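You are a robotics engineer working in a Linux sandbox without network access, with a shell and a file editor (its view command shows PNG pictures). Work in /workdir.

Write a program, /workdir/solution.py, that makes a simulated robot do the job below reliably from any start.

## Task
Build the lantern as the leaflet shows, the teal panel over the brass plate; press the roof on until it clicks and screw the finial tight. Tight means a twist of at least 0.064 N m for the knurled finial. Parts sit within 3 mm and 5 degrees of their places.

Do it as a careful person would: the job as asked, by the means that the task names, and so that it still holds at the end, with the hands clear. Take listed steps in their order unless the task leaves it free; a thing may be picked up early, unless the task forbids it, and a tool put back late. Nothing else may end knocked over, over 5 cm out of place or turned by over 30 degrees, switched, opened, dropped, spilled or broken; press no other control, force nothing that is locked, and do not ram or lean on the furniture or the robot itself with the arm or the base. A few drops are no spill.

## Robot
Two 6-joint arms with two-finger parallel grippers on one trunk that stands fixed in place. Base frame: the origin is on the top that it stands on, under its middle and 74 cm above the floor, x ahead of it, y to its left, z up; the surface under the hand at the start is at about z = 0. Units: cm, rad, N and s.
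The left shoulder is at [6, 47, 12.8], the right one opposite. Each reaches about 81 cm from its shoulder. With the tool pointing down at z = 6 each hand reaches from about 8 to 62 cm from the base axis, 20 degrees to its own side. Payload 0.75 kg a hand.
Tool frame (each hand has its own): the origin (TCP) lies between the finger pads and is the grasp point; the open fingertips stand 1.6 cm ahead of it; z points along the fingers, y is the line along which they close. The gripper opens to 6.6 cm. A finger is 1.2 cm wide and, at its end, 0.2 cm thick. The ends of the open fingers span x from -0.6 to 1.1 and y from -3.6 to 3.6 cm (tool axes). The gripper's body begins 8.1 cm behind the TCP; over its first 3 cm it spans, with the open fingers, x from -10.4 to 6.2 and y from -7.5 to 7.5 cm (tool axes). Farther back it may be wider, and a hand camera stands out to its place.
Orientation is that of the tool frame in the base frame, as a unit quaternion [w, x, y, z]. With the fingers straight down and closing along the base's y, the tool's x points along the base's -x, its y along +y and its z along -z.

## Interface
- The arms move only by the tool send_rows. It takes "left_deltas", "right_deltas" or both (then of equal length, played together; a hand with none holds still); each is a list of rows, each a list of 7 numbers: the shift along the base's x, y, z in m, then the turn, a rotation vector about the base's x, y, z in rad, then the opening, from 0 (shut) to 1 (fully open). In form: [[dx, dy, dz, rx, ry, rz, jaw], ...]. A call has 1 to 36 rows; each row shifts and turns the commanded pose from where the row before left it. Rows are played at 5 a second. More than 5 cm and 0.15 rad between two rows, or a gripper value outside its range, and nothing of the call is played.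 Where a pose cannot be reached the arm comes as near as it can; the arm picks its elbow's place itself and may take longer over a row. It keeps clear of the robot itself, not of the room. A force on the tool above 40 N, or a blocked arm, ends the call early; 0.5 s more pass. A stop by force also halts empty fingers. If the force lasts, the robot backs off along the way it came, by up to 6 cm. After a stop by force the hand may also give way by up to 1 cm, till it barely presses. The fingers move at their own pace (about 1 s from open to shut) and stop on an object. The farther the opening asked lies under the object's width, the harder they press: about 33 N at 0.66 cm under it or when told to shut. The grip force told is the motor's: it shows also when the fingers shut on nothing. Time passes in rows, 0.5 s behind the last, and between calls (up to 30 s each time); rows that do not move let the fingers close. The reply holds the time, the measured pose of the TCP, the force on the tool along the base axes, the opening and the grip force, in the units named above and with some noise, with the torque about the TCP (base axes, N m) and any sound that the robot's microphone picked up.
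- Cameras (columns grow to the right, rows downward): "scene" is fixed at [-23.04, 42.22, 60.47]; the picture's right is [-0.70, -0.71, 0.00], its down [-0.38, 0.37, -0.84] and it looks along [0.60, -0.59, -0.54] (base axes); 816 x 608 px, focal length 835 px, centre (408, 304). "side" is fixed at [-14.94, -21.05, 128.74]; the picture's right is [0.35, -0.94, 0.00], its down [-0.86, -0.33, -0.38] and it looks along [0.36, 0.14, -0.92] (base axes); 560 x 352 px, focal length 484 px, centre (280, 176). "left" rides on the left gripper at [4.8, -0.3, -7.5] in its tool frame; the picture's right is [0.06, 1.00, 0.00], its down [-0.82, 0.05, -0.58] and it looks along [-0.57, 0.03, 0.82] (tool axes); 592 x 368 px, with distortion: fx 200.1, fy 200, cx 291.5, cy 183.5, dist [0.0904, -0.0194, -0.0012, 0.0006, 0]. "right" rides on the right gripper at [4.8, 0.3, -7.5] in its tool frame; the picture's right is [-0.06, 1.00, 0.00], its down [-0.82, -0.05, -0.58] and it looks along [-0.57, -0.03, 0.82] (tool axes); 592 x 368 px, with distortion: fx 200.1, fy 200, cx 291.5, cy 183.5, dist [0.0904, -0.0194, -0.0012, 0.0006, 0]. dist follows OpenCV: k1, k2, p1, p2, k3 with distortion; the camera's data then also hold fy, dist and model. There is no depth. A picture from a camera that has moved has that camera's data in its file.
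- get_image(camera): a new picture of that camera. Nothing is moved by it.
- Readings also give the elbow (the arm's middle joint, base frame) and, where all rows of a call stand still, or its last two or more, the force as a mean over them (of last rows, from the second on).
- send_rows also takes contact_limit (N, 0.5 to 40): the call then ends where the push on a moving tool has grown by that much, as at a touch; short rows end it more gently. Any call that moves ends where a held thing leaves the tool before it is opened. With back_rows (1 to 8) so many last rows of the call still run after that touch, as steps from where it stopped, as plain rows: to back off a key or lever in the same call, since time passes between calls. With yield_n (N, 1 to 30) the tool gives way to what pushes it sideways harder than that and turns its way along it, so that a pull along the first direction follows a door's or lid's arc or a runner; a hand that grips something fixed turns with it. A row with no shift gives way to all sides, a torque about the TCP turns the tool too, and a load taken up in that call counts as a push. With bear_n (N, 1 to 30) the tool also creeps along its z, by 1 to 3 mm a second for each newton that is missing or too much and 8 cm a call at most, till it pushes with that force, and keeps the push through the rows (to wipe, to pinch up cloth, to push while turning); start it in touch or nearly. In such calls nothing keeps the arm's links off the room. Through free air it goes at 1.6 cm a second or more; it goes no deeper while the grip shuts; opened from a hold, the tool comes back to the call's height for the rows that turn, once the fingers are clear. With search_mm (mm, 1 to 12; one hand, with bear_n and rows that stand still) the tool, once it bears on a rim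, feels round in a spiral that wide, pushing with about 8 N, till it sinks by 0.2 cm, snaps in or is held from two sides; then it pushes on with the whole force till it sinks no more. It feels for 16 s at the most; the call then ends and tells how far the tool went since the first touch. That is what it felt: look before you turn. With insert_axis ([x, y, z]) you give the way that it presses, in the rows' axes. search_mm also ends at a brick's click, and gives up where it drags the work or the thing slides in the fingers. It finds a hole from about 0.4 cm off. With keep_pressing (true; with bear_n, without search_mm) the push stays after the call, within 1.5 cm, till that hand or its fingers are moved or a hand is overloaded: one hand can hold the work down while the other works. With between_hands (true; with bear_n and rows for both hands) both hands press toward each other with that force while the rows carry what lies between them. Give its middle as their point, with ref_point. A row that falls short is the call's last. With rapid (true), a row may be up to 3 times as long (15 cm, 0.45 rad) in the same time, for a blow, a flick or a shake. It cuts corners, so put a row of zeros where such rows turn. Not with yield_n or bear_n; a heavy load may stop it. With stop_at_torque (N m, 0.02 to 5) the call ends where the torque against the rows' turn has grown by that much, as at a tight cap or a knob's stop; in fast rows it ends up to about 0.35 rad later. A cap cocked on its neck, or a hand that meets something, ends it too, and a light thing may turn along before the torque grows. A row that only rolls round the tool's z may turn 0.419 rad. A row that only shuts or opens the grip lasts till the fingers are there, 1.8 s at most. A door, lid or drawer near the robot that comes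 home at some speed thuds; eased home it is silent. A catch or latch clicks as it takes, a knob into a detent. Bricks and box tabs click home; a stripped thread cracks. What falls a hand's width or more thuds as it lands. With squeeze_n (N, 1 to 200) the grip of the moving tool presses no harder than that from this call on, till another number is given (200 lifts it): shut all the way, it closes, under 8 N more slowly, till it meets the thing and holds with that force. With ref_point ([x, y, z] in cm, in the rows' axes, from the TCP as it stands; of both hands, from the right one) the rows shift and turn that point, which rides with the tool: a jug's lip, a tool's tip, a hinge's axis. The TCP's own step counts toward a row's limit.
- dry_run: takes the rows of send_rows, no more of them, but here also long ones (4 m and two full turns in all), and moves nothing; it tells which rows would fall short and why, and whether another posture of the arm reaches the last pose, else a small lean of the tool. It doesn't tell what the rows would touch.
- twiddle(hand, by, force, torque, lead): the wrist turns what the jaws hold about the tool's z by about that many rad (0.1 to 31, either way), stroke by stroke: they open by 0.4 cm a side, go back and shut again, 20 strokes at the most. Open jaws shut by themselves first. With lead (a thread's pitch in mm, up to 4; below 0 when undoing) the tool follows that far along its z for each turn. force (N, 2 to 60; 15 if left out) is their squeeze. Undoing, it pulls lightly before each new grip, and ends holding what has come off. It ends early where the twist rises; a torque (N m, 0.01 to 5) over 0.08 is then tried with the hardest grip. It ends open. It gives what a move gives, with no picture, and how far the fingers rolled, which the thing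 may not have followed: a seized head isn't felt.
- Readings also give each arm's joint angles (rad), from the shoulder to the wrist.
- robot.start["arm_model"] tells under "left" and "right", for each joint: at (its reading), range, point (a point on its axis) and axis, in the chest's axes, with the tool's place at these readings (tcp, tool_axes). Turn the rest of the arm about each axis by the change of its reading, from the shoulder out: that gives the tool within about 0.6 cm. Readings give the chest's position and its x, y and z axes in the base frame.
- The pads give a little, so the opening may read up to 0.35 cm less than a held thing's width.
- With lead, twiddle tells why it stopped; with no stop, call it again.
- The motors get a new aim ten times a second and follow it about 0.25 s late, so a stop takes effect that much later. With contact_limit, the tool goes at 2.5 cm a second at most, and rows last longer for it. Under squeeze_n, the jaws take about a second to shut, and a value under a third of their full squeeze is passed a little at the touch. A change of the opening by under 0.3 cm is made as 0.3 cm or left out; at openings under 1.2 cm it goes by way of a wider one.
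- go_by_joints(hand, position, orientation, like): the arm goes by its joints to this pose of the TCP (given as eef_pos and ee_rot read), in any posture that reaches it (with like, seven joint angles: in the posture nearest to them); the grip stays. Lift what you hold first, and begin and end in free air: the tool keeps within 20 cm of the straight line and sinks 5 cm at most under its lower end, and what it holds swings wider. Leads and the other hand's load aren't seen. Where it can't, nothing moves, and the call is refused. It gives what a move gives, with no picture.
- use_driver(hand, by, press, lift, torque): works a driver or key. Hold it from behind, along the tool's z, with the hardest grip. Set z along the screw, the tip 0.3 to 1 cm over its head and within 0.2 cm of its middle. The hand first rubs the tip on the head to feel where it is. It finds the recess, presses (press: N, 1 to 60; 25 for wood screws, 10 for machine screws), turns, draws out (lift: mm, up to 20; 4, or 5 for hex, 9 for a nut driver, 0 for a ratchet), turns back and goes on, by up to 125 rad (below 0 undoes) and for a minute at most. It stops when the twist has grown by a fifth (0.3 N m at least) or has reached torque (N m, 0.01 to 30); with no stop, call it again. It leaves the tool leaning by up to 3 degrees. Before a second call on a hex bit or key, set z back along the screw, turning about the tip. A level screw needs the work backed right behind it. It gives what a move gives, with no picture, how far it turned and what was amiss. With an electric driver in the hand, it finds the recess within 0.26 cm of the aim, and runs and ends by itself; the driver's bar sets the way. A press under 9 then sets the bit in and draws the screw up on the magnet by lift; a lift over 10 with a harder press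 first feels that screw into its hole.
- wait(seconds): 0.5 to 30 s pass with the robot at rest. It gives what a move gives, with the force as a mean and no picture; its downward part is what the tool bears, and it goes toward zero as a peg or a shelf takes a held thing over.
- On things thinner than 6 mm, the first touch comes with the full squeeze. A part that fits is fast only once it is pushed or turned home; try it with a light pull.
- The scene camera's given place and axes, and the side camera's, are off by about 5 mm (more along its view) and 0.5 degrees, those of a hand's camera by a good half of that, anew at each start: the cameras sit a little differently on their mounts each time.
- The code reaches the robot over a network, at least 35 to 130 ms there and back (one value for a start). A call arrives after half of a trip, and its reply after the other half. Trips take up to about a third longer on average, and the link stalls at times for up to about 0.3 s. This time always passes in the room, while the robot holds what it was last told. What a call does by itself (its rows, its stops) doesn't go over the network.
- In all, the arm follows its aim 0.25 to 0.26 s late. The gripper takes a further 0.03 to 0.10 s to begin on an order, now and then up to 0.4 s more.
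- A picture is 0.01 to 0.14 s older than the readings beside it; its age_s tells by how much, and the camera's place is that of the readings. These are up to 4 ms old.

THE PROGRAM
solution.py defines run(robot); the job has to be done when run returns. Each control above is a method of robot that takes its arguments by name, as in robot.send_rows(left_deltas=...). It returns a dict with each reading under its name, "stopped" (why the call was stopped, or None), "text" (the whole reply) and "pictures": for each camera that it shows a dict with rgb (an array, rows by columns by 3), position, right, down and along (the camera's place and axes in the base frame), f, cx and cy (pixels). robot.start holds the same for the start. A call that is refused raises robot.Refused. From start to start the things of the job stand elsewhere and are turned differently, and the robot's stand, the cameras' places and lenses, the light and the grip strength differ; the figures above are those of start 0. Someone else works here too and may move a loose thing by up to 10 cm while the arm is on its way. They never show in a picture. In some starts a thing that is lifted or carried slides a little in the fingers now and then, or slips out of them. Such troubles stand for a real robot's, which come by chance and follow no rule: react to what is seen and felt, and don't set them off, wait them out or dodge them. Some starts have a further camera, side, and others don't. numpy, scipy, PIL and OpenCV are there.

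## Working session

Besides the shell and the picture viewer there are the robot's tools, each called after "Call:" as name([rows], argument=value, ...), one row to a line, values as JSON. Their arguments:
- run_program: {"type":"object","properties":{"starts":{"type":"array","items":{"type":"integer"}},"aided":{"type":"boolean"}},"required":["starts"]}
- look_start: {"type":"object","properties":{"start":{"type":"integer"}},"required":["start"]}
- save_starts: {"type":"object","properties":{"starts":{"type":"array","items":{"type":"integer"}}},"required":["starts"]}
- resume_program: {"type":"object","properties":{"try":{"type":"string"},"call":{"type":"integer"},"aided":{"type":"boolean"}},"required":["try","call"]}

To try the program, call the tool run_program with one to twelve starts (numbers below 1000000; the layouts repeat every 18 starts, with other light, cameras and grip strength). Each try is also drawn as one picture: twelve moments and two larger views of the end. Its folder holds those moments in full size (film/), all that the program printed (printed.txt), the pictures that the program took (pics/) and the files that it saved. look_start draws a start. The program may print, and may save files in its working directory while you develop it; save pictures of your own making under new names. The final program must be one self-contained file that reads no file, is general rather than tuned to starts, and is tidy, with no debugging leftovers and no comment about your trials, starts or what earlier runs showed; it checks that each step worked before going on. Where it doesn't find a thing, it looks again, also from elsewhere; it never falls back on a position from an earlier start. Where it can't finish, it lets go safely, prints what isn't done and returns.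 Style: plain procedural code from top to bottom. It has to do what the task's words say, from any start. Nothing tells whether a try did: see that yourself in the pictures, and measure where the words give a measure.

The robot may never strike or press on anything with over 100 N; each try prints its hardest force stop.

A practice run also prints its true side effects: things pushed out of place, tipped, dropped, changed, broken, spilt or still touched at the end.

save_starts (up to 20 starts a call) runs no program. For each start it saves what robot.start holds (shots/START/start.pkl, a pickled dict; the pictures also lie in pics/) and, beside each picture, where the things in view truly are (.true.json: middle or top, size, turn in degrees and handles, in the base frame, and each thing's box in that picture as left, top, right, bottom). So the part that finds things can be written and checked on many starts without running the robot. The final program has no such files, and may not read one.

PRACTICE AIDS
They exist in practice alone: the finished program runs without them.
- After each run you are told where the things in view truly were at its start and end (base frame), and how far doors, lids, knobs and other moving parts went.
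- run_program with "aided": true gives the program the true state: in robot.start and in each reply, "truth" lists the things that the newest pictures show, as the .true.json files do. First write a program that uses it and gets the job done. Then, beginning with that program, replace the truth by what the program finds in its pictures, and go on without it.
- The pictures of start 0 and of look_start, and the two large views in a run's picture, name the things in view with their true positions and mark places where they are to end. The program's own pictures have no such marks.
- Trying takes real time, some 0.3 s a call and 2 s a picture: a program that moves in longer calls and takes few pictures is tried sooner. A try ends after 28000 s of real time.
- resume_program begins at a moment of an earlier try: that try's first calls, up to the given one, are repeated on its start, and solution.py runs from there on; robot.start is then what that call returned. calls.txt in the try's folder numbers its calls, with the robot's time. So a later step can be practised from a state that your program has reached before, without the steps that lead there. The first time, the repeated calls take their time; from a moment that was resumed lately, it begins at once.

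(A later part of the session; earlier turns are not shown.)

```bash
cd /workdir && ls dev tmp runs && wc -l dev/*.py && cat dev/build.sh
```

```text
dev:
base.py
build.sh
dbg.py
e2.py
e3.py
e4.py
e5.py
e6.py
e7.py
kin0.py
lg.py
logger.py
p1_geo.py
p2_arm.py
p3_shape.py
p4_see.py
p5_track.py
p6_handle.py
p7_job.py
vis0.py

runs:
002_start2
003_start2
004_start9
005_start10
006_start10
007_start9
008_start0
009_start1
009_start2
009_start3
009_start4
009_start5
009_start6
009_start7
009_start8
010_start1
010_start7

tmp:
C.pkl
D.pkl
O.pkl
V.pkl
a.png
a1.py
a2.py
a3.py
a4.py
b.png
b1.py
b2.py
c1.py
crop.py
d1.py
d2.py
d3.py
d4.py
e1.py
e2.py
e3.py
e4.py
e5.py
e6.py
e7.py
e8.py
e9.py
f1.py
m0.png
m1.png
m2.png
mont.py
o1.txt
o2.txt
   39 dev/base.py
   20 dev/dbg.py
   19 dev/e2.py
   25 dev/e3.py
   21 dev/e4.py
   38 dev/e5.py
   28 dev/e6.py
   31 dev/e7.py
   28 dev/kin0.py
   23 dev/lg.py
   40 dev/logger.py
   77 dev/p1_geo.py
  133 dev/p2_arm.py
   72 dev/p3_shape.py
  178 dev/p4_see.py
  130 dev/p5_track.py
  156 dev/p6_handle.py
  124 dev/p7_job.py
   47 dev/vis0.py
 1229 total
cd /workdir; cat dev/p[0-9]_*.py $@ dev/logger.py > solution.py; python -m py_compile solution.py
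```

```bash
cd /workdir && cat dev/p1_geo.py dev/p2_arm.py dev/p3_shape.py
```

```text
import cv2
import numpy as np
from scipy.linalg import block_diag
from scipy.ndimage import gaussian_filter1d
from scipy.spatial import ConvexHull
from scipy.spatial.transform import Rotation

inv = np.linalg.inv
norm = np.linalg.norm


class Trouble(Exception):
    """A step that can't be finished."""


# ---------------------------------------------------------------- poses (4 x 4, cm)

def pose(position=(0, 0, 0), rotation=np.eye(3)):
    T = np.eye(4)
    T[:3, :3], T[:3, 3] = rotation, position
    return T


def shift(x=0.0, y=0.0, z=0.0):
    return pose((x, y, z))


def turn(x=0.0, y=0.0, z=0.0):
    """A pure turn by a rotation vector in degrees."""
    return pose(rotation=Rotation.from_rotvec([x, y, z], degrees=True).as_matrix())


def step(d):
    """The pose of a shift d[:3] and a rotation vector d[3:6]."""
    return pose(d[:3], Rotation.from_rotvec(d[3:6]).as_matrix())


def gap(A, B):
    """Shift and rotation vector from A to B, in A's axes."""
    D = inv(A) @ B
    return np.r_[D[:3, 3], Rotation.from_matrix(D[:3, :3]).as_rotvec()]


def world_gap(A, B):
    """Shift and rotation vector from A to B, in the base's axes."""
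    return np.r_[B[:3, 3] - A[:3, 3], Rotation.from_matrix(B[:3, :3] @ A[:3, :3].T).as_rotvec()]


def apply(T, points):
    return np.asarray(points, float) @ T[:3, :3].T + T[:3, 3]


def unit(v):
    return v / np.maximum(norm(v, axis=-1, keepdims=True), 1e-9)


def wrap(angle, period=360.0):
    return (angle + period / 2) % period - period / 2


def yaw_of(T):
    return np.degrees(np.arctan2(T[1, 0], T[0, 0]))


def tilt_of(T):
    return np.degrees(np.arccos(np.clip(T[2, 2], -1, 1)))


def upright(x, y, z, yaw=0.0):
    return shift(x, y, z) @ turn(z=yaw)


def pointing_down(x, y, z, yaw=0.0):
    """A tool pose with the fingers straight down; at yaw 0 its camera looks away from the robot."""
    return upright(x, y, z, yaw) @ turn(y=180)


# ---------------------------------------------------------------- the arms

JOINTS = [0, 1, 3, 4, 5, 6]
SLACK = np.array([1.5, 13.0, 6.0, 3.0, 3.0, 2.0]) / 1000    # how far each joint trails its aim, rad
FULL_OPENING = 6.6
NOW = {}        # the robot and its latest readings
ARM = {}        # for each hand: its kinematics, calibration and load


def set_up_arms(robot):
    NOW.clear()
    NOW.update(robot=robot, reading=robot.start)
    chest = pose(robot.start["chest position"], Rotation.from_matrix(np.array(robot.start["chest axes"]).T).as_matrix())
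    for hand in ("left", "right"):
        model = robot.start["arm_model"][hand]
        ARM[hand] = dict(
            at=np.array(model["at"])[JOINTS], range=np.array(model["range"])[JOINTS],
            points=apply(chest, np.array(model["point"])[JOINTS]),
            axes=unit(np.array(model["axis"])[JOINTS] @ chest[:3, :3].T),
            tool=chest @ pose(model["tcp"], Rotation.from_matrix(np.array(model["tool_axes"]).T).as_matrix()),
            offset=np.zeros(6), opening=FULL_OPENING, load=None)


def forward(hand, q):
    """The tool's pose at the joint angles q, and its Jacobian."""
    arm, T, axes, points = ARM[hand], np.eye(4), [], []
    for axis, point, angle in zip(arm["axes"], arm["points"], q - arm["at"]):
        axes.append(T[:3, :3] @ axis)
        points.append(apply(T, point))
        R = cv2.Rodrigues(axis * angle)[0]
        T = T @ pose(point - R @ point, R)
    T = T @ arm["tool"]
    return T, np.vstack([np.cross(axes, T[:3, 3] - np.array(points)).T, np.transpose(axes)])


def inverse(hand, goal, q):
    """The joint angles near q that put the tool at goal, or None."""
    q = q.copy()
    for _ in range(40):
        T, jacobian = forward(hand, q)
        error = world_gap(T, goal)
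        if abs(error).max() < 1e-4:
            return q
        change = np.linalg.lstsq(jacobian, error, rcond=None)[0]
        q += change * min(1.0, 0.3 / max(abs(change[:5]).max(), 1e-9))
    return None


def joints(hand):
    """The true joint angles: the readings with the offsets that the pictures have shown."""
    return np.array(NOW["reading"][hand + "_joint angles"])[JOINTS] + ARM[hand]["offset"]


def tool(hand):
    return forward(hand, joints(hand))[0]


def posture(hand, goal):
    """The joint angles for goal if it is well within the arm's reach, else None."""
    arm, seed = ARM[hand], joints(hand)
    seed[1:5] = 0.2, 1.2, 0.0, 1.7
    seed[5] += np.sign(arm["axes"][5][2]) * np.radians(wrap(yaw_of(goal) - yaw_of(forward(hand, seed)[0])))
    q = inverse(hand, goal, seed)
    if q is None:
        return None
    q[5] = wrap(q[5], 2 * np.pi)
    read = q - arm["offset"]
    inside = (read > arm["range"][:, 0] + 0.08).all() and (read < arm["range"][:, 1] - 0.08).all()
    return q if inside and q[2] > 0.3 else None


def send(hand, steps, **options):
    """Play rows of [shift in cm, rotation vector] with the hand's present opening."""
    jaw = min(1.0, ARM[hand]["opening"] / FULL_OPENING)
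    rows = [[*(float(v) / 100 for v in s[:3]), *(float(v) for v in s[3:]), jaw] for s in steps]
    for first in range(0, len(rows), 36):
        NOW["reading"] = NOW["robot"].send_rows(**{hand + "_deltas": rows[first:first + 36]}, **options)
        if NOW["reading"]["stopped"]:
            break
    return NOW["reading"]["stopped"]


def move(hand, *goals, pace=3.0):
    """Go through the goals in straight lines, at most pace cm a row. Gives the reason of a stop, or None.

    Each joint is aimed ahead by its slack while it turns, and eased back at the end.
    """
    path = [joints(hand)]
    for goal in goals:
        first, last = path[-1], posture(hand, goal)
        if last is None:
            raise Trouble(f"the {hand} arm doesn't reach {np.round(goal[:3, 3], 1)}")
        start = forward(hand, first)[0]
        way = goal[:3, 3] - start[:3, 3]
        angle = max(norm(world_gap(start, goal)[3:]), abs(last[5] - first[5]) - abs(last[0] - first[0]))
        count = int(np.ceil(max(norm(way) / pace, angle / 0.1, 1)))
        for s in np.arange(1, count + 1) / count:
            q = first + s * (last - first)
            straight = inverse(hand, pose(start[:3, 3] + s * way, forward(hand, q)[0][:3, :3]), q)
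            path.append(q if straight is None else straight)
    aims, lead, anchor = [path[0]], np.zeros(6), path[0]
    for q in path[1:]:
        moving = abs(q - anchor) > 0.0007
        lead = np.where(moving, np.sign(q - anchor) * SLACK, lead)
        anchor = np.where(moving, q, anchor)
        aims.append(q + lead)
    aims += [aims[-1], path[-1]]
    poses = [forward(hand, q - ARM[hand]["offset"])[0] for q in aims]
    steps = []
    for A, B in zip(poses, poses[1:]):
        whole = world_gap(A, B)
        parts = int(max(norm(whole[:3]) / 4.9, norm(whole[3:]) / 0.148)) + 1
        steps += [whole / parts] * parts
    return send(hand, steps)


def settle(hand, goal, within=0.08, tries=4, pace=3.0):
    """Go to goal and correct what the readings show to be left."""
    for _ in range(tries):
        stopped = move(hand, goal, pace=pace)
        error = world_gap(tool(hand), goal)
        if stopped or (norm(error[:2]) < within and abs(error[2]) < 2 * within and norm(error[3:]) < within / 10):
            break
    return stopped


def set_opening(hand, opening, **options):
    """Open or shut the fingers; gives the width that they come to."""
    ARM[hand]["opening"] = opening
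    send(hand, [np.zeros(6)] * 2, **options)
    return NOW["reading"][hand + "_width"]


# ---------------------------------------------------------------- the parts' shapes (cm), as convex solids

def solid(corners, colour):
    """A convex solid: its planes, and points along its edges with their stretches of edge and the two faces' normals."""
    corners = np.array(corners, float)
    hull, points, ways, normals = ConvexHull(corners), [], [], []
    for i, (triangle, neighbours) in enumerate(zip(hull.simplices, hull.neighbors)):
        for k, j in enumerate(neighbours):
            if j > i and hull.equations[i, :3] @ hull.equations[j, :3] < 0.9999:
                a, b = corners[np.delete(triangle, k)]
                count = max(1, round(norm(b - a) / 0.2))
                points += [a + (b - a) * (n + 0.5) / count for n in range(count)]
                ways += [(b - a) / count] * count
                normals += [hull.equations[[i, j], :3]] * count
    return dict(colour=colour, corners=corners, planes=np.unique(hull.equations.round(5), axis=0),
                points=np.array(points), ways=np.array(ways), normals=np.array(normals))


def block(xs, ys, zs, colour):
    return solid([(x, y, z) for x in xs for y in ys for z in zs], colour)


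def lathed(profile, colour, sides=20):
    """A solid with the given (radius, height) pairs round the z axis; the radii are those of its flats."""
    angles = (np.arange(sides) + 0.5) * 2 * np.pi / sides
    stretch = 2 ** 0.5 if sides == 4 else 1.005
    return solid([(r * stretch * np.cos(a), r * stretch * np.sin(a), z) for r, z in profile for a in angles], colour)


def placed(solids, T):
    R, t = T[:3, :3], T[:3, 3]
    return [dict(colour=s["colour"], corners=apply(T, s["corners"]), points=apply(T, s["points"]), ways=s["ways"] @ R.T,
                 normals=s["normals"] @ R.T, planes=s["planes"] @ inv(T)) for s in solids]


def distance_to(body, origin, rays):
    """How far along each ray it enters the solid; inf where it misses."""
    slope = rays @ body["planes"][:, :3].T
    t = -(body["planes"] @ np.r_[origin, 1]) / np.where(abs(slope) < 1e-9, 1e-9, slope)
    enters, leaves = np.where(slope < 0, t, -np.inf).max(-1), np.where(slope >= 0, t, np.inf).min(-1)
    return np.where((enters < leaves) & (leaves > 0), enters, np.inf)


def fingers(width, first, last):
    """The fingers in the tool's frame, between two distances from their tips."""
    y = width / 2
    return [solid([(x, side * (y + out), TIP - d) for d in (first, last) for x, out in (
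        (-0.15 - 0.36 * d, 0.1 * d), (0.83 + 0.1 * d, 0.1 * d), (0.83 + 0.205 * d, 0.2 + 0.415 * d), (-0.15, 0.2 + 0.415 * d))],
        "black") for side in (-1, 1)]


TIP = 1.6               # the fingertips' lead on the TCP
PAD = 0.35              # the pads' middle along the tool's x
MAT = 0.6               # the height of the trays' mats
FLOOR, POST_TOP, GROOVE = 1.45, 9.6, 3.45
PANEL_WIDTH, PANEL_HEIGHT = 5.9, 7.9
EAVES, COLLAR_TOP, STUD_TOP = 0.82, 4.2, 5.1
PANELS = ("teal", "pink", "brown", "gold")      # the leaflet's order, anticlockwise from the brass plate

SHAPES = {
    "frame": [lathed([(4.4, 0), (4.4, FLOOR)], "iron", 4)] + [
        block((x * 2.6, x * 4), (y * 2.6, y * 4), (FLOOR, POST_TOP), "iron") for x in (-1, 1) for y in (-1, 1)],
    "candle": [lathed([(1.9, 0), (1.9, 5.0)], "cream", 24), lathed([(0.2, 5.0), (0.4, 5.7), (0.05, 6.7)], "cream", 8)],
    "roof": [lathed([(4.5, 0), (4.5, EAVES), (1.3, 2.8)], "copper", 4), lathed([(1.09, 2.8), (1.09, COLLAR_TOP)], "brass"),
             lathed([(0.28, COLLAR_TOP), (0.28, STUD_TOP)], "brass", 8)],
    "finial": [lathed([(1.09, 0), (1.09, 1.25), (0.3, 1.6)], "brass"),
               lathed([(0.3, 1.6), (0.65, 1.9), (0.65, 2.42), (0.1, 3.0)], "brass", 12)],
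    **{name: [block((-PANEL_WIDTH / 2, PANEL_WIDTH / 2), (-0.15, 0.15), (0, PANEL_HEIGHT), name)] for name in PANELS}}
SYMMETRY = {"frame": 90, "roof": 90, **dict.fromkeys(PANELS, 180)}
RACK = [block((-3.7, 3.7), (-0.85, 0.85), (0, 1.3), "wood")]
```

```bash
cd /workdir && cat dev/p4_see.py dev/p5_track.py
```

```text
# ---------------------------------------------------------------- pictures

# Each colour's tone (log of red / green, of blue / green and of green), and its spread in saturation, hue and brightness.
COLOURS = {
    "black": ((0.01, -0.01, 3.4), (0.1, 0.1, 0.5)),
    "iron": ((-0.06, 0.04, 4.0), (0.06, 0.04, 0.45)),
    "cream": ((0.03, -0.1, 5.1), (0.045, 0.025, 0.4)),
    "copper": ((0.34, -0.33, 4.5), (0.07, 0.035, 0.45)),
    "brass": ((0.22, -0.64, 4.6), (0.11, 0.04, 0.5)),
    "teal": ((-0.46, 0.04, 4.5), (0.15, 0.05, 0.45)),
    "pink": ((0.26, 0.06, 4.6), (0.07, 0.045, 0.45)),
    "gold": ((0.16, -0.44, 4.5), (0.1, 0.022, 0.45)),
    "brown": ((0.21, -0.14, 4.1), (0.06, 0.025, 0.45))}


def project(picture, points):
    """Where points of the base frame show in the picture."""
    lens, seen = picture["lens"], apply(inv(picture["pose"]), points)
    x, y = np.moveaxis(seen[..., :2] / np.maximum(seen[..., 2:], 0.3), -1, 0)
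    k1, k2, p1, p2, k3 = lens.get("dist", np.zeros(5))
    r = np.minimum(x * x + y * y, 3.0)
    gain = 1 + r * (k1 + r * (k2 + r * k3)) + 2 * (p1 * y + p2 * x)
    return np.stack([lens["f"] * (x * gain + p2 * r) + lens["cx"], lens.get("fy", lens["f"]) * (y * gain + p1 * r) + lens["cy"]], -1)


def sample(image, pixels):
    flat = pixels.reshape(-1, 2).astype(np.float32)
    rows = np.resize(flat, (len(flat) // 1000 + 1, 1000, 2))
    values = cv2.remap(image, rows, None, cv2.INTER_LINEAR)
    return values.reshape(-1, *image.shape[2:])[:len(flat)].reshape(*pixels.shape[:-1], *image.shape[2:])


def develop(shot, T, covering=()):
    """A picture ready for use: taken from the pose T, with the pixels marked that the covering solids leave clear."""
    rgb = shot["rgb"].astype(np.float32)
    logs = np.log(cv2.GaussianBlur(rgb, (0, 0), 0.8) + 4)
    picture = dict(lens=shot, pose=T, light=255 * (rgb / 255) ** GAMMA @ CONTRASTS, likeness={}, tones=logs[..., [0, 2, 1]] - logs[..., [1]] * np.float32([1, 1, 0]))
    clear = np.zeros(rgb.shape[:2], np.uint8)
    clear[3:-3, 3:-3] = 1
    for body in covering:
        cv2.fillConvexPoly(clear, cv2.convexHull(project(picture, body["points"]).round().astype(np.int32)), 0)
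    picture["clear"] = cv2.erode(clear, np.ones((5, 5))).astype(np.float32)
    if covering:
        picture["tones"][..., :2] -= 0.8 * np.median(picture["tones"][-70:-10, np.r_[10:100, -100:-10], :2], axis=(0, 1))
    picture["tones"][..., :2] *= np.exp(0.35 * (picture["tones"][..., 2:] - 4.5))
    return picture


GAMMA = 1.3
CONTRASTS = np.float32([[0.5, 2.2, 0], [1.0, -2.2, -2.2], [0.2, 0, 2.2]])


def likeness(picture, colour):
    """For each pixel, from 0 to 1, how well it goes with the colour."""
    if colour not in picture["likeness"]:
        tone, spreads = np.float32(COLOURS[colour])
        a, b = unit(tone[:2])
        off = (picture["tones"] - tone) @ np.float32([[a, -b, 0], [b, a, 0], [0, 0, 1]]) / spreads
        picture["likeness"][colour] = 1 / (1 + (np.square(off).sum(-1) / 5) ** 3)
    return picture["likeness"][colour]


def outline(picture, solids, others):
    """Points of the solids' outlines that the picture should show, with their outward normals, colours and
    lengths in pixels, and the share of the whole outline that they make up."""
    eye, rims = picture["pose"][:3, 3], []
    for body in solids:
        facing = np.einsum("nkj,nj->nk", body["normals"], eye - body["points"])
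        rim = facing[:, 0] * facing[:, 1] < 0
        rims.append((body["points"][rim], body["ways"][rim], body["normals"][rim].sum(1), np.full(rim.sum(), body["colour"])))
    points, ways, outward, colours = (np.concatenate(column) for column in zip(*rims))
    normals = unit(np.cross(ways, points - eye))
    normals *= np.sign((normals * outward).sum(1))[:, None]
    pixel = norm(points - eye, axis=1) / picture["lens"]["f"]
    lengths = norm(np.cross(ways, unit(points - eye)), axis=1) / pixel
    rays = np.stack([points + normals * pixel[:, None] * out - eye for out in (-1.5, 0.3, 2.5)])

    def unhidden(bodies):
        depths = [(distance_to(body, eye, rays), colours == body["colour"]) for body in bodies]
        return ~np.any([np.where(alike, np.isfinite(depth[1:]).any(0), (depth < 1).any(0)) for depth, alike in depths], axis=0)

    own = unhidden(solids)
    shown = own & unhidden(others) & (sample(picture["clear"], project(picture, points)) > 0.99)
    return points[shown], normals[shown], colours[shown], lengths[shown], shown.sum() / max(1, own.sum())


def edge_marks(picture, pixels, ways, colours, offsets):
    """Along each line across the outline: how much each place looks like the edge of a thing of that colour."""
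    lines = pixels[:, None] + offsets[:, None] * ways[:, None]
    slope = norm(gaussian_filter1d(sample(picture["light"], lines), 3, axis=1, order=1), axis=-1) * 4
    peaks = (slope >= np.roll(slope, 1, 1)) & (slope > np.roll(slope, -1, 1))
    like = np.zeros(slope.shape)
    for colour in set(colours):
        like[colours == colour] = sample(likeness(picture, colour), lines[colours == colour])
    inside = np.maximum(np.roll(like, 5, 1), np.roll(like, 9, 1))
    outside = np.minimum(np.roll(like, -6, 1), np.roll(like, -10, 1))
    marks = peaks * slope ** 2 / (slope ** 2 + 8 ** 2) * (0.04 + inside * (1 - 0.85 * outside))
    return marks * (sample(picture["clear"], lines) > 0.5) * (abs(offsets) < offsets[-1] - 2.5)


def fit(picture, solids, guess, doubt, others=(), reach=8.0):
    """Fit the solids' outline to the picture. doubt is the covariance of guess, in its own axes.

    Gives the pose, how much of the outline is shown, the share of that which lies on edges, and what it tells
    (an inverse covariance).
    """
    T, prior = guess, inv(doubt)
    for width in [reach / 2 ** (n / 2) for n in range(12) if reach / 2 ** (n / 2) > 1.2] + [1.0, 0.8]:
        points, normals, colours, lengths, shown = outline(picture, placed(solids, T), others)
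        if len(points) < 10:
            return dict(pose=guess, share=0.0, shown=0.0, told=np.zeros((6, 6)))
        pixels = project(picture, points)
        ways = (project(picture, points + normals / 100) - pixels) * 100
        offsets = np.arange(-round(10 * width) - 14, round(10 * width) + 15) / 4
        marks = edge_marks(picture, pixels, unit(ways), colours, offsets)
        local = normals @ T[:3, :3]
        jacobian = np.c_[local, np.cross(apply(inv(T), points), local)] * norm(ways, axis=1, keepdims=True)
        change, so_far = np.zeros(6), gap(guess, T)
        for _ in range(3):
            pull = marks * np.exp(-0.5 * np.square((offsets - (jacobian @ change)[:, None]) / width))
            trust = pull.sum(1) / (pull.sum(1) + 0.15)
            target = pull @ offsets / (pull.sum(1) + 1e-9)
            weighted = jacobian.T * trust * np.minimum(lengths / 2, 1) / (1.2 * width) ** 2
            told = weighted @ jacobian
            change = np.linalg.solve(told + prior, weighted @ target - prior @ so_far)
        T = T @ step(change)
    return dict(pose=T, share=(trust > 0.55) @ lengths / lengths.sum(), shown=shown, told=told, dev=(points, normals, jacobian, target - jacobian @ change, trust * np.minimum(lengths / 2, 1), ways))


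def spread(x, y, z, tilt, yaw):
    """A pose's covariance from its spreads in cm and degrees."""
    return np.diag(np.r_[x, y, z, np.radians([tilt, tilt, yaw])] ** 2)


def camera_pose(shot):
    return pose(shot["position"], Rotation.from_matrix(np.array([shot["right"], shot["down"], shot["along"]]).T).as_matrix())


def calibrate_camera(hand, shot):
    """Find how the hand's camera sits on its mount, from where it sees the fingertips."""
    start = NOW["robot"].start
    w, x, y, z = start[hand + "_ee_rot"]
    given = inv(pose(start[hand + "_eef_pos"], Rotation.from_quat([x, y, z, w]).as_matrix())) @ camera_pose(start["pictures"][hand])
    width = NOW["reading"][hand + "_width"]
    tips, rest = placed(fingers(width, 0, 2), inv(given)), placed(fingers(width, 1.9, 5), inv(given))
    found = fit(develop(shot, np.eye(4)), tips, np.eye(4), spread(0.2, 0.2, 0.4, 0.2, 0.2), rest, reach=6)
    ARM[hand]["mount"] = given @ inv(found["pose"])


def hand_picture(hand, shot):
    T = tool(hand)
    return develop(shot, T @ ARM[hand]["mount"], placed(fingers(NOW["reading"][hand + "_width"], 0, 9), T))


def search(picture, name, heights, count=5):
    """Upright poses of the part at which the picture has its colour inside the outline and not around it, best first."""
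    solids = [s for s in SHAPES[name] if s["colour"] == SHAPES[name][0]["colour"]]
    points = np.vstack([s["points"] for s in solids])
    outward = unit(np.vstack([s["normals"].sum(1) for s in solids]))
    some = np.random.default_rng(0).permutation(len(points))[:80]
    probes = np.stack([points[some] - 0.3 * outward[some], points[some] + 0.7 * outward[some]])
    like = cv2.GaussianBlur(likeness(picture, solids[0]["colour"]) * picture["clear"], (0, 0), 1)
    places = np.array([(x, y, z) for x in np.arange(7, 48, 0.5) for y in np.arange(-52, 52, 0.5) for z in heights])
    places = places[norm(places[:, :2] - picture["pose"][:2, 3], axis=1) < 26]
    places = places[sample(like, project(picture, places[:, None] + probes[0, :12])).mean(1) > 0.15]
    scored = []
    for yaw in range(0, SYMMETRY.get(name, 1), 10):
        pixels = project(picture, places[:, None, None] + apply(turn(z=yaw), probes))
        clear = sample(picture["clear"], pixels).sum(2)
        means = sample(like, pixels).sum(2) / np.maximum(clear, 45)
        scored += [(score, *place, yaw) for score, place in zip(means[:, 0] - means[:, 1], places) if score > 0.12]
    poses = []
    for _, *place, yaw in sorted(scored, reverse=True)[:2000]:
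        if len(poses) < count and all(norm(T[:3, 3] - place) > 1.4 for T in poses):
            poses.append(upright(*place, yaw))
    return poses


# ---------------------------------------------------------------- keeping track of the arms' errors and of the parts

LOOSE = {}      # the pose of each part that stands by itself
FITTED = {}     # the pose on the frame of each part that is built in
SLOT = {"left": slice(0, 8), "right": slice(8, 16), **{name: slice(16 + 6 * n, 22 + 6 * n) for n, name in enumerate(SHAPES)}}
DOUBT = np.zeros((16 + 6 * len(SHAPES),) * 2)   # covariance of the joints' offsets, the cameras' tilts and the loose poses
PINCH = shift(PAD, 0, 1.0)                      # where the pads hold a part, in the tool's frame


def start_tracking():
    LOOSE.clear()
    FITTED.clear()
    DOUBT[:] = 0
    for hand in ARM:
        calibrate_camera(hand, NOW["robot"].start["pictures"][hand])
        reach = forward(hand, joints(hand))[1][:3]
        offsets = inv(np.eye(6) / np.radians(3) ** 2 + reach.T @ reach / 0.6 ** 2)     # degrees at the joints, mm at the tool
        DOUBT[SLOT[hand], SLOT[hand]] = block_diag(offsets, np.eye(2) * np.radians(0.35) ** 2)


def fresh_doubt(name):
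    """How sure the pose of a part is that has just been spotted; the panels lean in their racks."""
    doubt = spread(1.5, 1.5, 0.04, 0.15, 10)
    if name in PANELS:
        doubt[3, 3] = np.radians(2.5) ** 2
    return doubt


def note_place(name, T):
    LOOSE[name] = T
    DOUBT[SLOT[name]] = DOUBT[:, SLOT[name]] = 0
    DOUBT[SLOT[name], SLOT[name]] = fresh_doubt(name)


def surroundings(name):
    """The solids of all other parts, where they are believed to be."""
    poses = {**LOOSE, **{part: LOOSE["frame"] @ seat for part, seat in FITTED.items()}}
    poses.update({arm["load"]: tool(hand) @ arm["grip"] for hand, arm in ARM.items() if arm["load"]})
    return [body for part, T in poses.items() if part != name for body in placed(SHAPES[part], T)]


def sensitivity(hand, name, T):
    """How the part's pose as the hand's camera sees it depends on the tracked errors, and the noise of that view."""
    at, jacobian = forward(hand, joints(hand))
    turns = np.c_[jacobian[3:], at[:3, :2]]
    shifts = np.c_[jacobian[:3], np.cross(TIP * at[:3, 2], at[:3, :2].T).T] + np.cross(turns.T, T[:3, 3] - at[:3, 3]).T
    H = np.zeros((6, len(DOUBT)))
    H[:, SLOT[name]] = np.eye(6)
    H[:, SLOT[hand]] = -np.vstack([T[:3, :3].T @ shifts, T[:3, :3].T @ turns])
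    by_joint = H[:, SLOT[hand]][:, :6] * np.radians(0.04)
    floor = spread(0.02, 0.02, 0.03, 0.12, 0.1) if name == "frame" else spread(0.06, 0.06, 0.15, 0.6, 0.5)
    return H, by_joint @ by_joint.T + floor


def measure(hand, picture, name, guess, own_doubt):
    """Fit a loose part in the hand's picture, from a guess with this much doubt beyond the arm's."""
    H, noise = sensitivity(hand, name, guess)
    doubt = H[:, SLOT[hand]] @ DOUBT[SLOT[hand], SLOT[hand]] @ H[:, SLOT[hand]].T + noise + own_doubt
    others = surroundings(name) + (placed(RACK, guess) if name in PANELS else [])
    reach = np.sqrt(doubt[0, 0] + doubt[1, 1]) * picture["lens"]["f"] / norm(guess[:3, 3] - picture["pose"][:3, 3])
    found = fit(picture, SHAPES[name], guess, doubt, others, np.clip(reach, 4, 12 if name in ("frame", "roof") else 6))
    return dict(found, doubt=doubt)


def learn(hand, picture, name, found):
    """Update the arm's errors and the part's pose from a fit. Gives the pose as the hand now sees it."""
    arm, slot, told = ARM[hand], SLOT[name], found["told"]
    H, noise = sensitivity(hand, name, LOOSE[name])
    moved = gap(LOOSE[name], found["pose"])
    evidence = (told + inv(found["doubt"])) @ moved
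    DOUBT[SLOT[hand], SLOT[hand]] += np.diag(np.radians([0.02] * 6 + [0] * 2) ** 2)
    expected = H @ DOUBT @ H.T + noise
    if evidence @ (moved - np.linalg.solve(told + inv(expected), evidence)) > 12:
        DOUBT[slot, slot] += spread(1, 1, 0, 0, 5)
        expected = H @ DOUBT @ H.T + noise
    gain, left = DOUBT @ H.T @ inv(expected), inv(told + inv(expected))
    change = gain @ left @ evidence
    DOUBT[:] -= gain @ (expected - left) @ gain.T
    for side in ARM:
        ARM[side]["offset"] = ARM[side]["offset"] + change[SLOT[side]][:6]
        tilt = step(np.r_[0, 0, 0, change[SLOT[side]][6:], 0])
        ARM[side]["mount"] = shift(z=TIP) @ tilt @ shift(z=-TIP) @ ARM[side]["mount"]
    for part in LOOSE:
        LOOSE[part] = LOOSE[part] @ step(change[SLOT[part]])
    in_camera = inv(picture["pose"]) @ found["pose"]
    picture["pose"] = tool(hand) @ arm["mount"]
    return picture["pose"] @ in_camera


def take_picture(hand):
    return hand_picture(hand, NOW["robot"].get_image(camera=hand)["pictures"][hand])


def follow(hand, picture, name, share=0.8):
    """The part's pose if the picture shows it about where it was last seen, else None."""
    if name not in LOOSE:
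        return None
    found = measure(hand, picture, name, LOOSE[name], DOUBT[SLOT[name], SLOT[name]] + spread(0.25, 0.25, 0, 0, 1.5))
    return learn(hand, picture, name, found) if found["share"] > share and found["shown"] > 0.25 else None


def spot(hand, picture, name):
    """The part's pose if the picture shows it anywhere, else None."""
    guesses = search(picture, name, [0 if name == "frame" else MAT])
    fits = [(measure(hand, picture, name, T, fresh_doubt(name)), T) for T in guesses]
    fits = [(found, T) for found, T in fits if found["share"] > 0.78 and found["shown"] > 0.55]
    if not fits:
        return None
    found, guess = max(fits, key=lambda pair: pair[0]["share"] + 0.2 * pair[0]["shown"])
    note_place(name, upright(*found["pose"][:2, 3], guess[2, 3], yaw_of(found["pose"])))
    return learn(hand, picture, name, found)


def see(hand, picture, name):
    seen = follow(hand, picture, name)
    return spot(hand, picture, name) if seen is None else seen


def see_load(hand, picture, slack=1.0):
    """Measure how the held part sits in the fingers; tells whether it is seen there."""
    arm = ARM[hand]
    name, pinch = arm["load"], tool(hand) @ PINCH
    solids = placed(SHAPES[name], inv(PINCH) @ arm["grip"])
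    doubt = np.diag(np.r_[0.25 * slack, 0.02, 0.15 * slack, np.radians([0.3, 2 * slack, 3 if name == "roof" else 0.3])] ** 2)
    found = fit(picture, solids, pinch, doubt, surroundings(name), 5 * slack)
    if found["share"] > 0.6:
        arm["grip"] = inv(tool(hand)) @ found["pose"] @ inv(PINCH) @ arm["grip"]
    return found["share"] > 0.6
```

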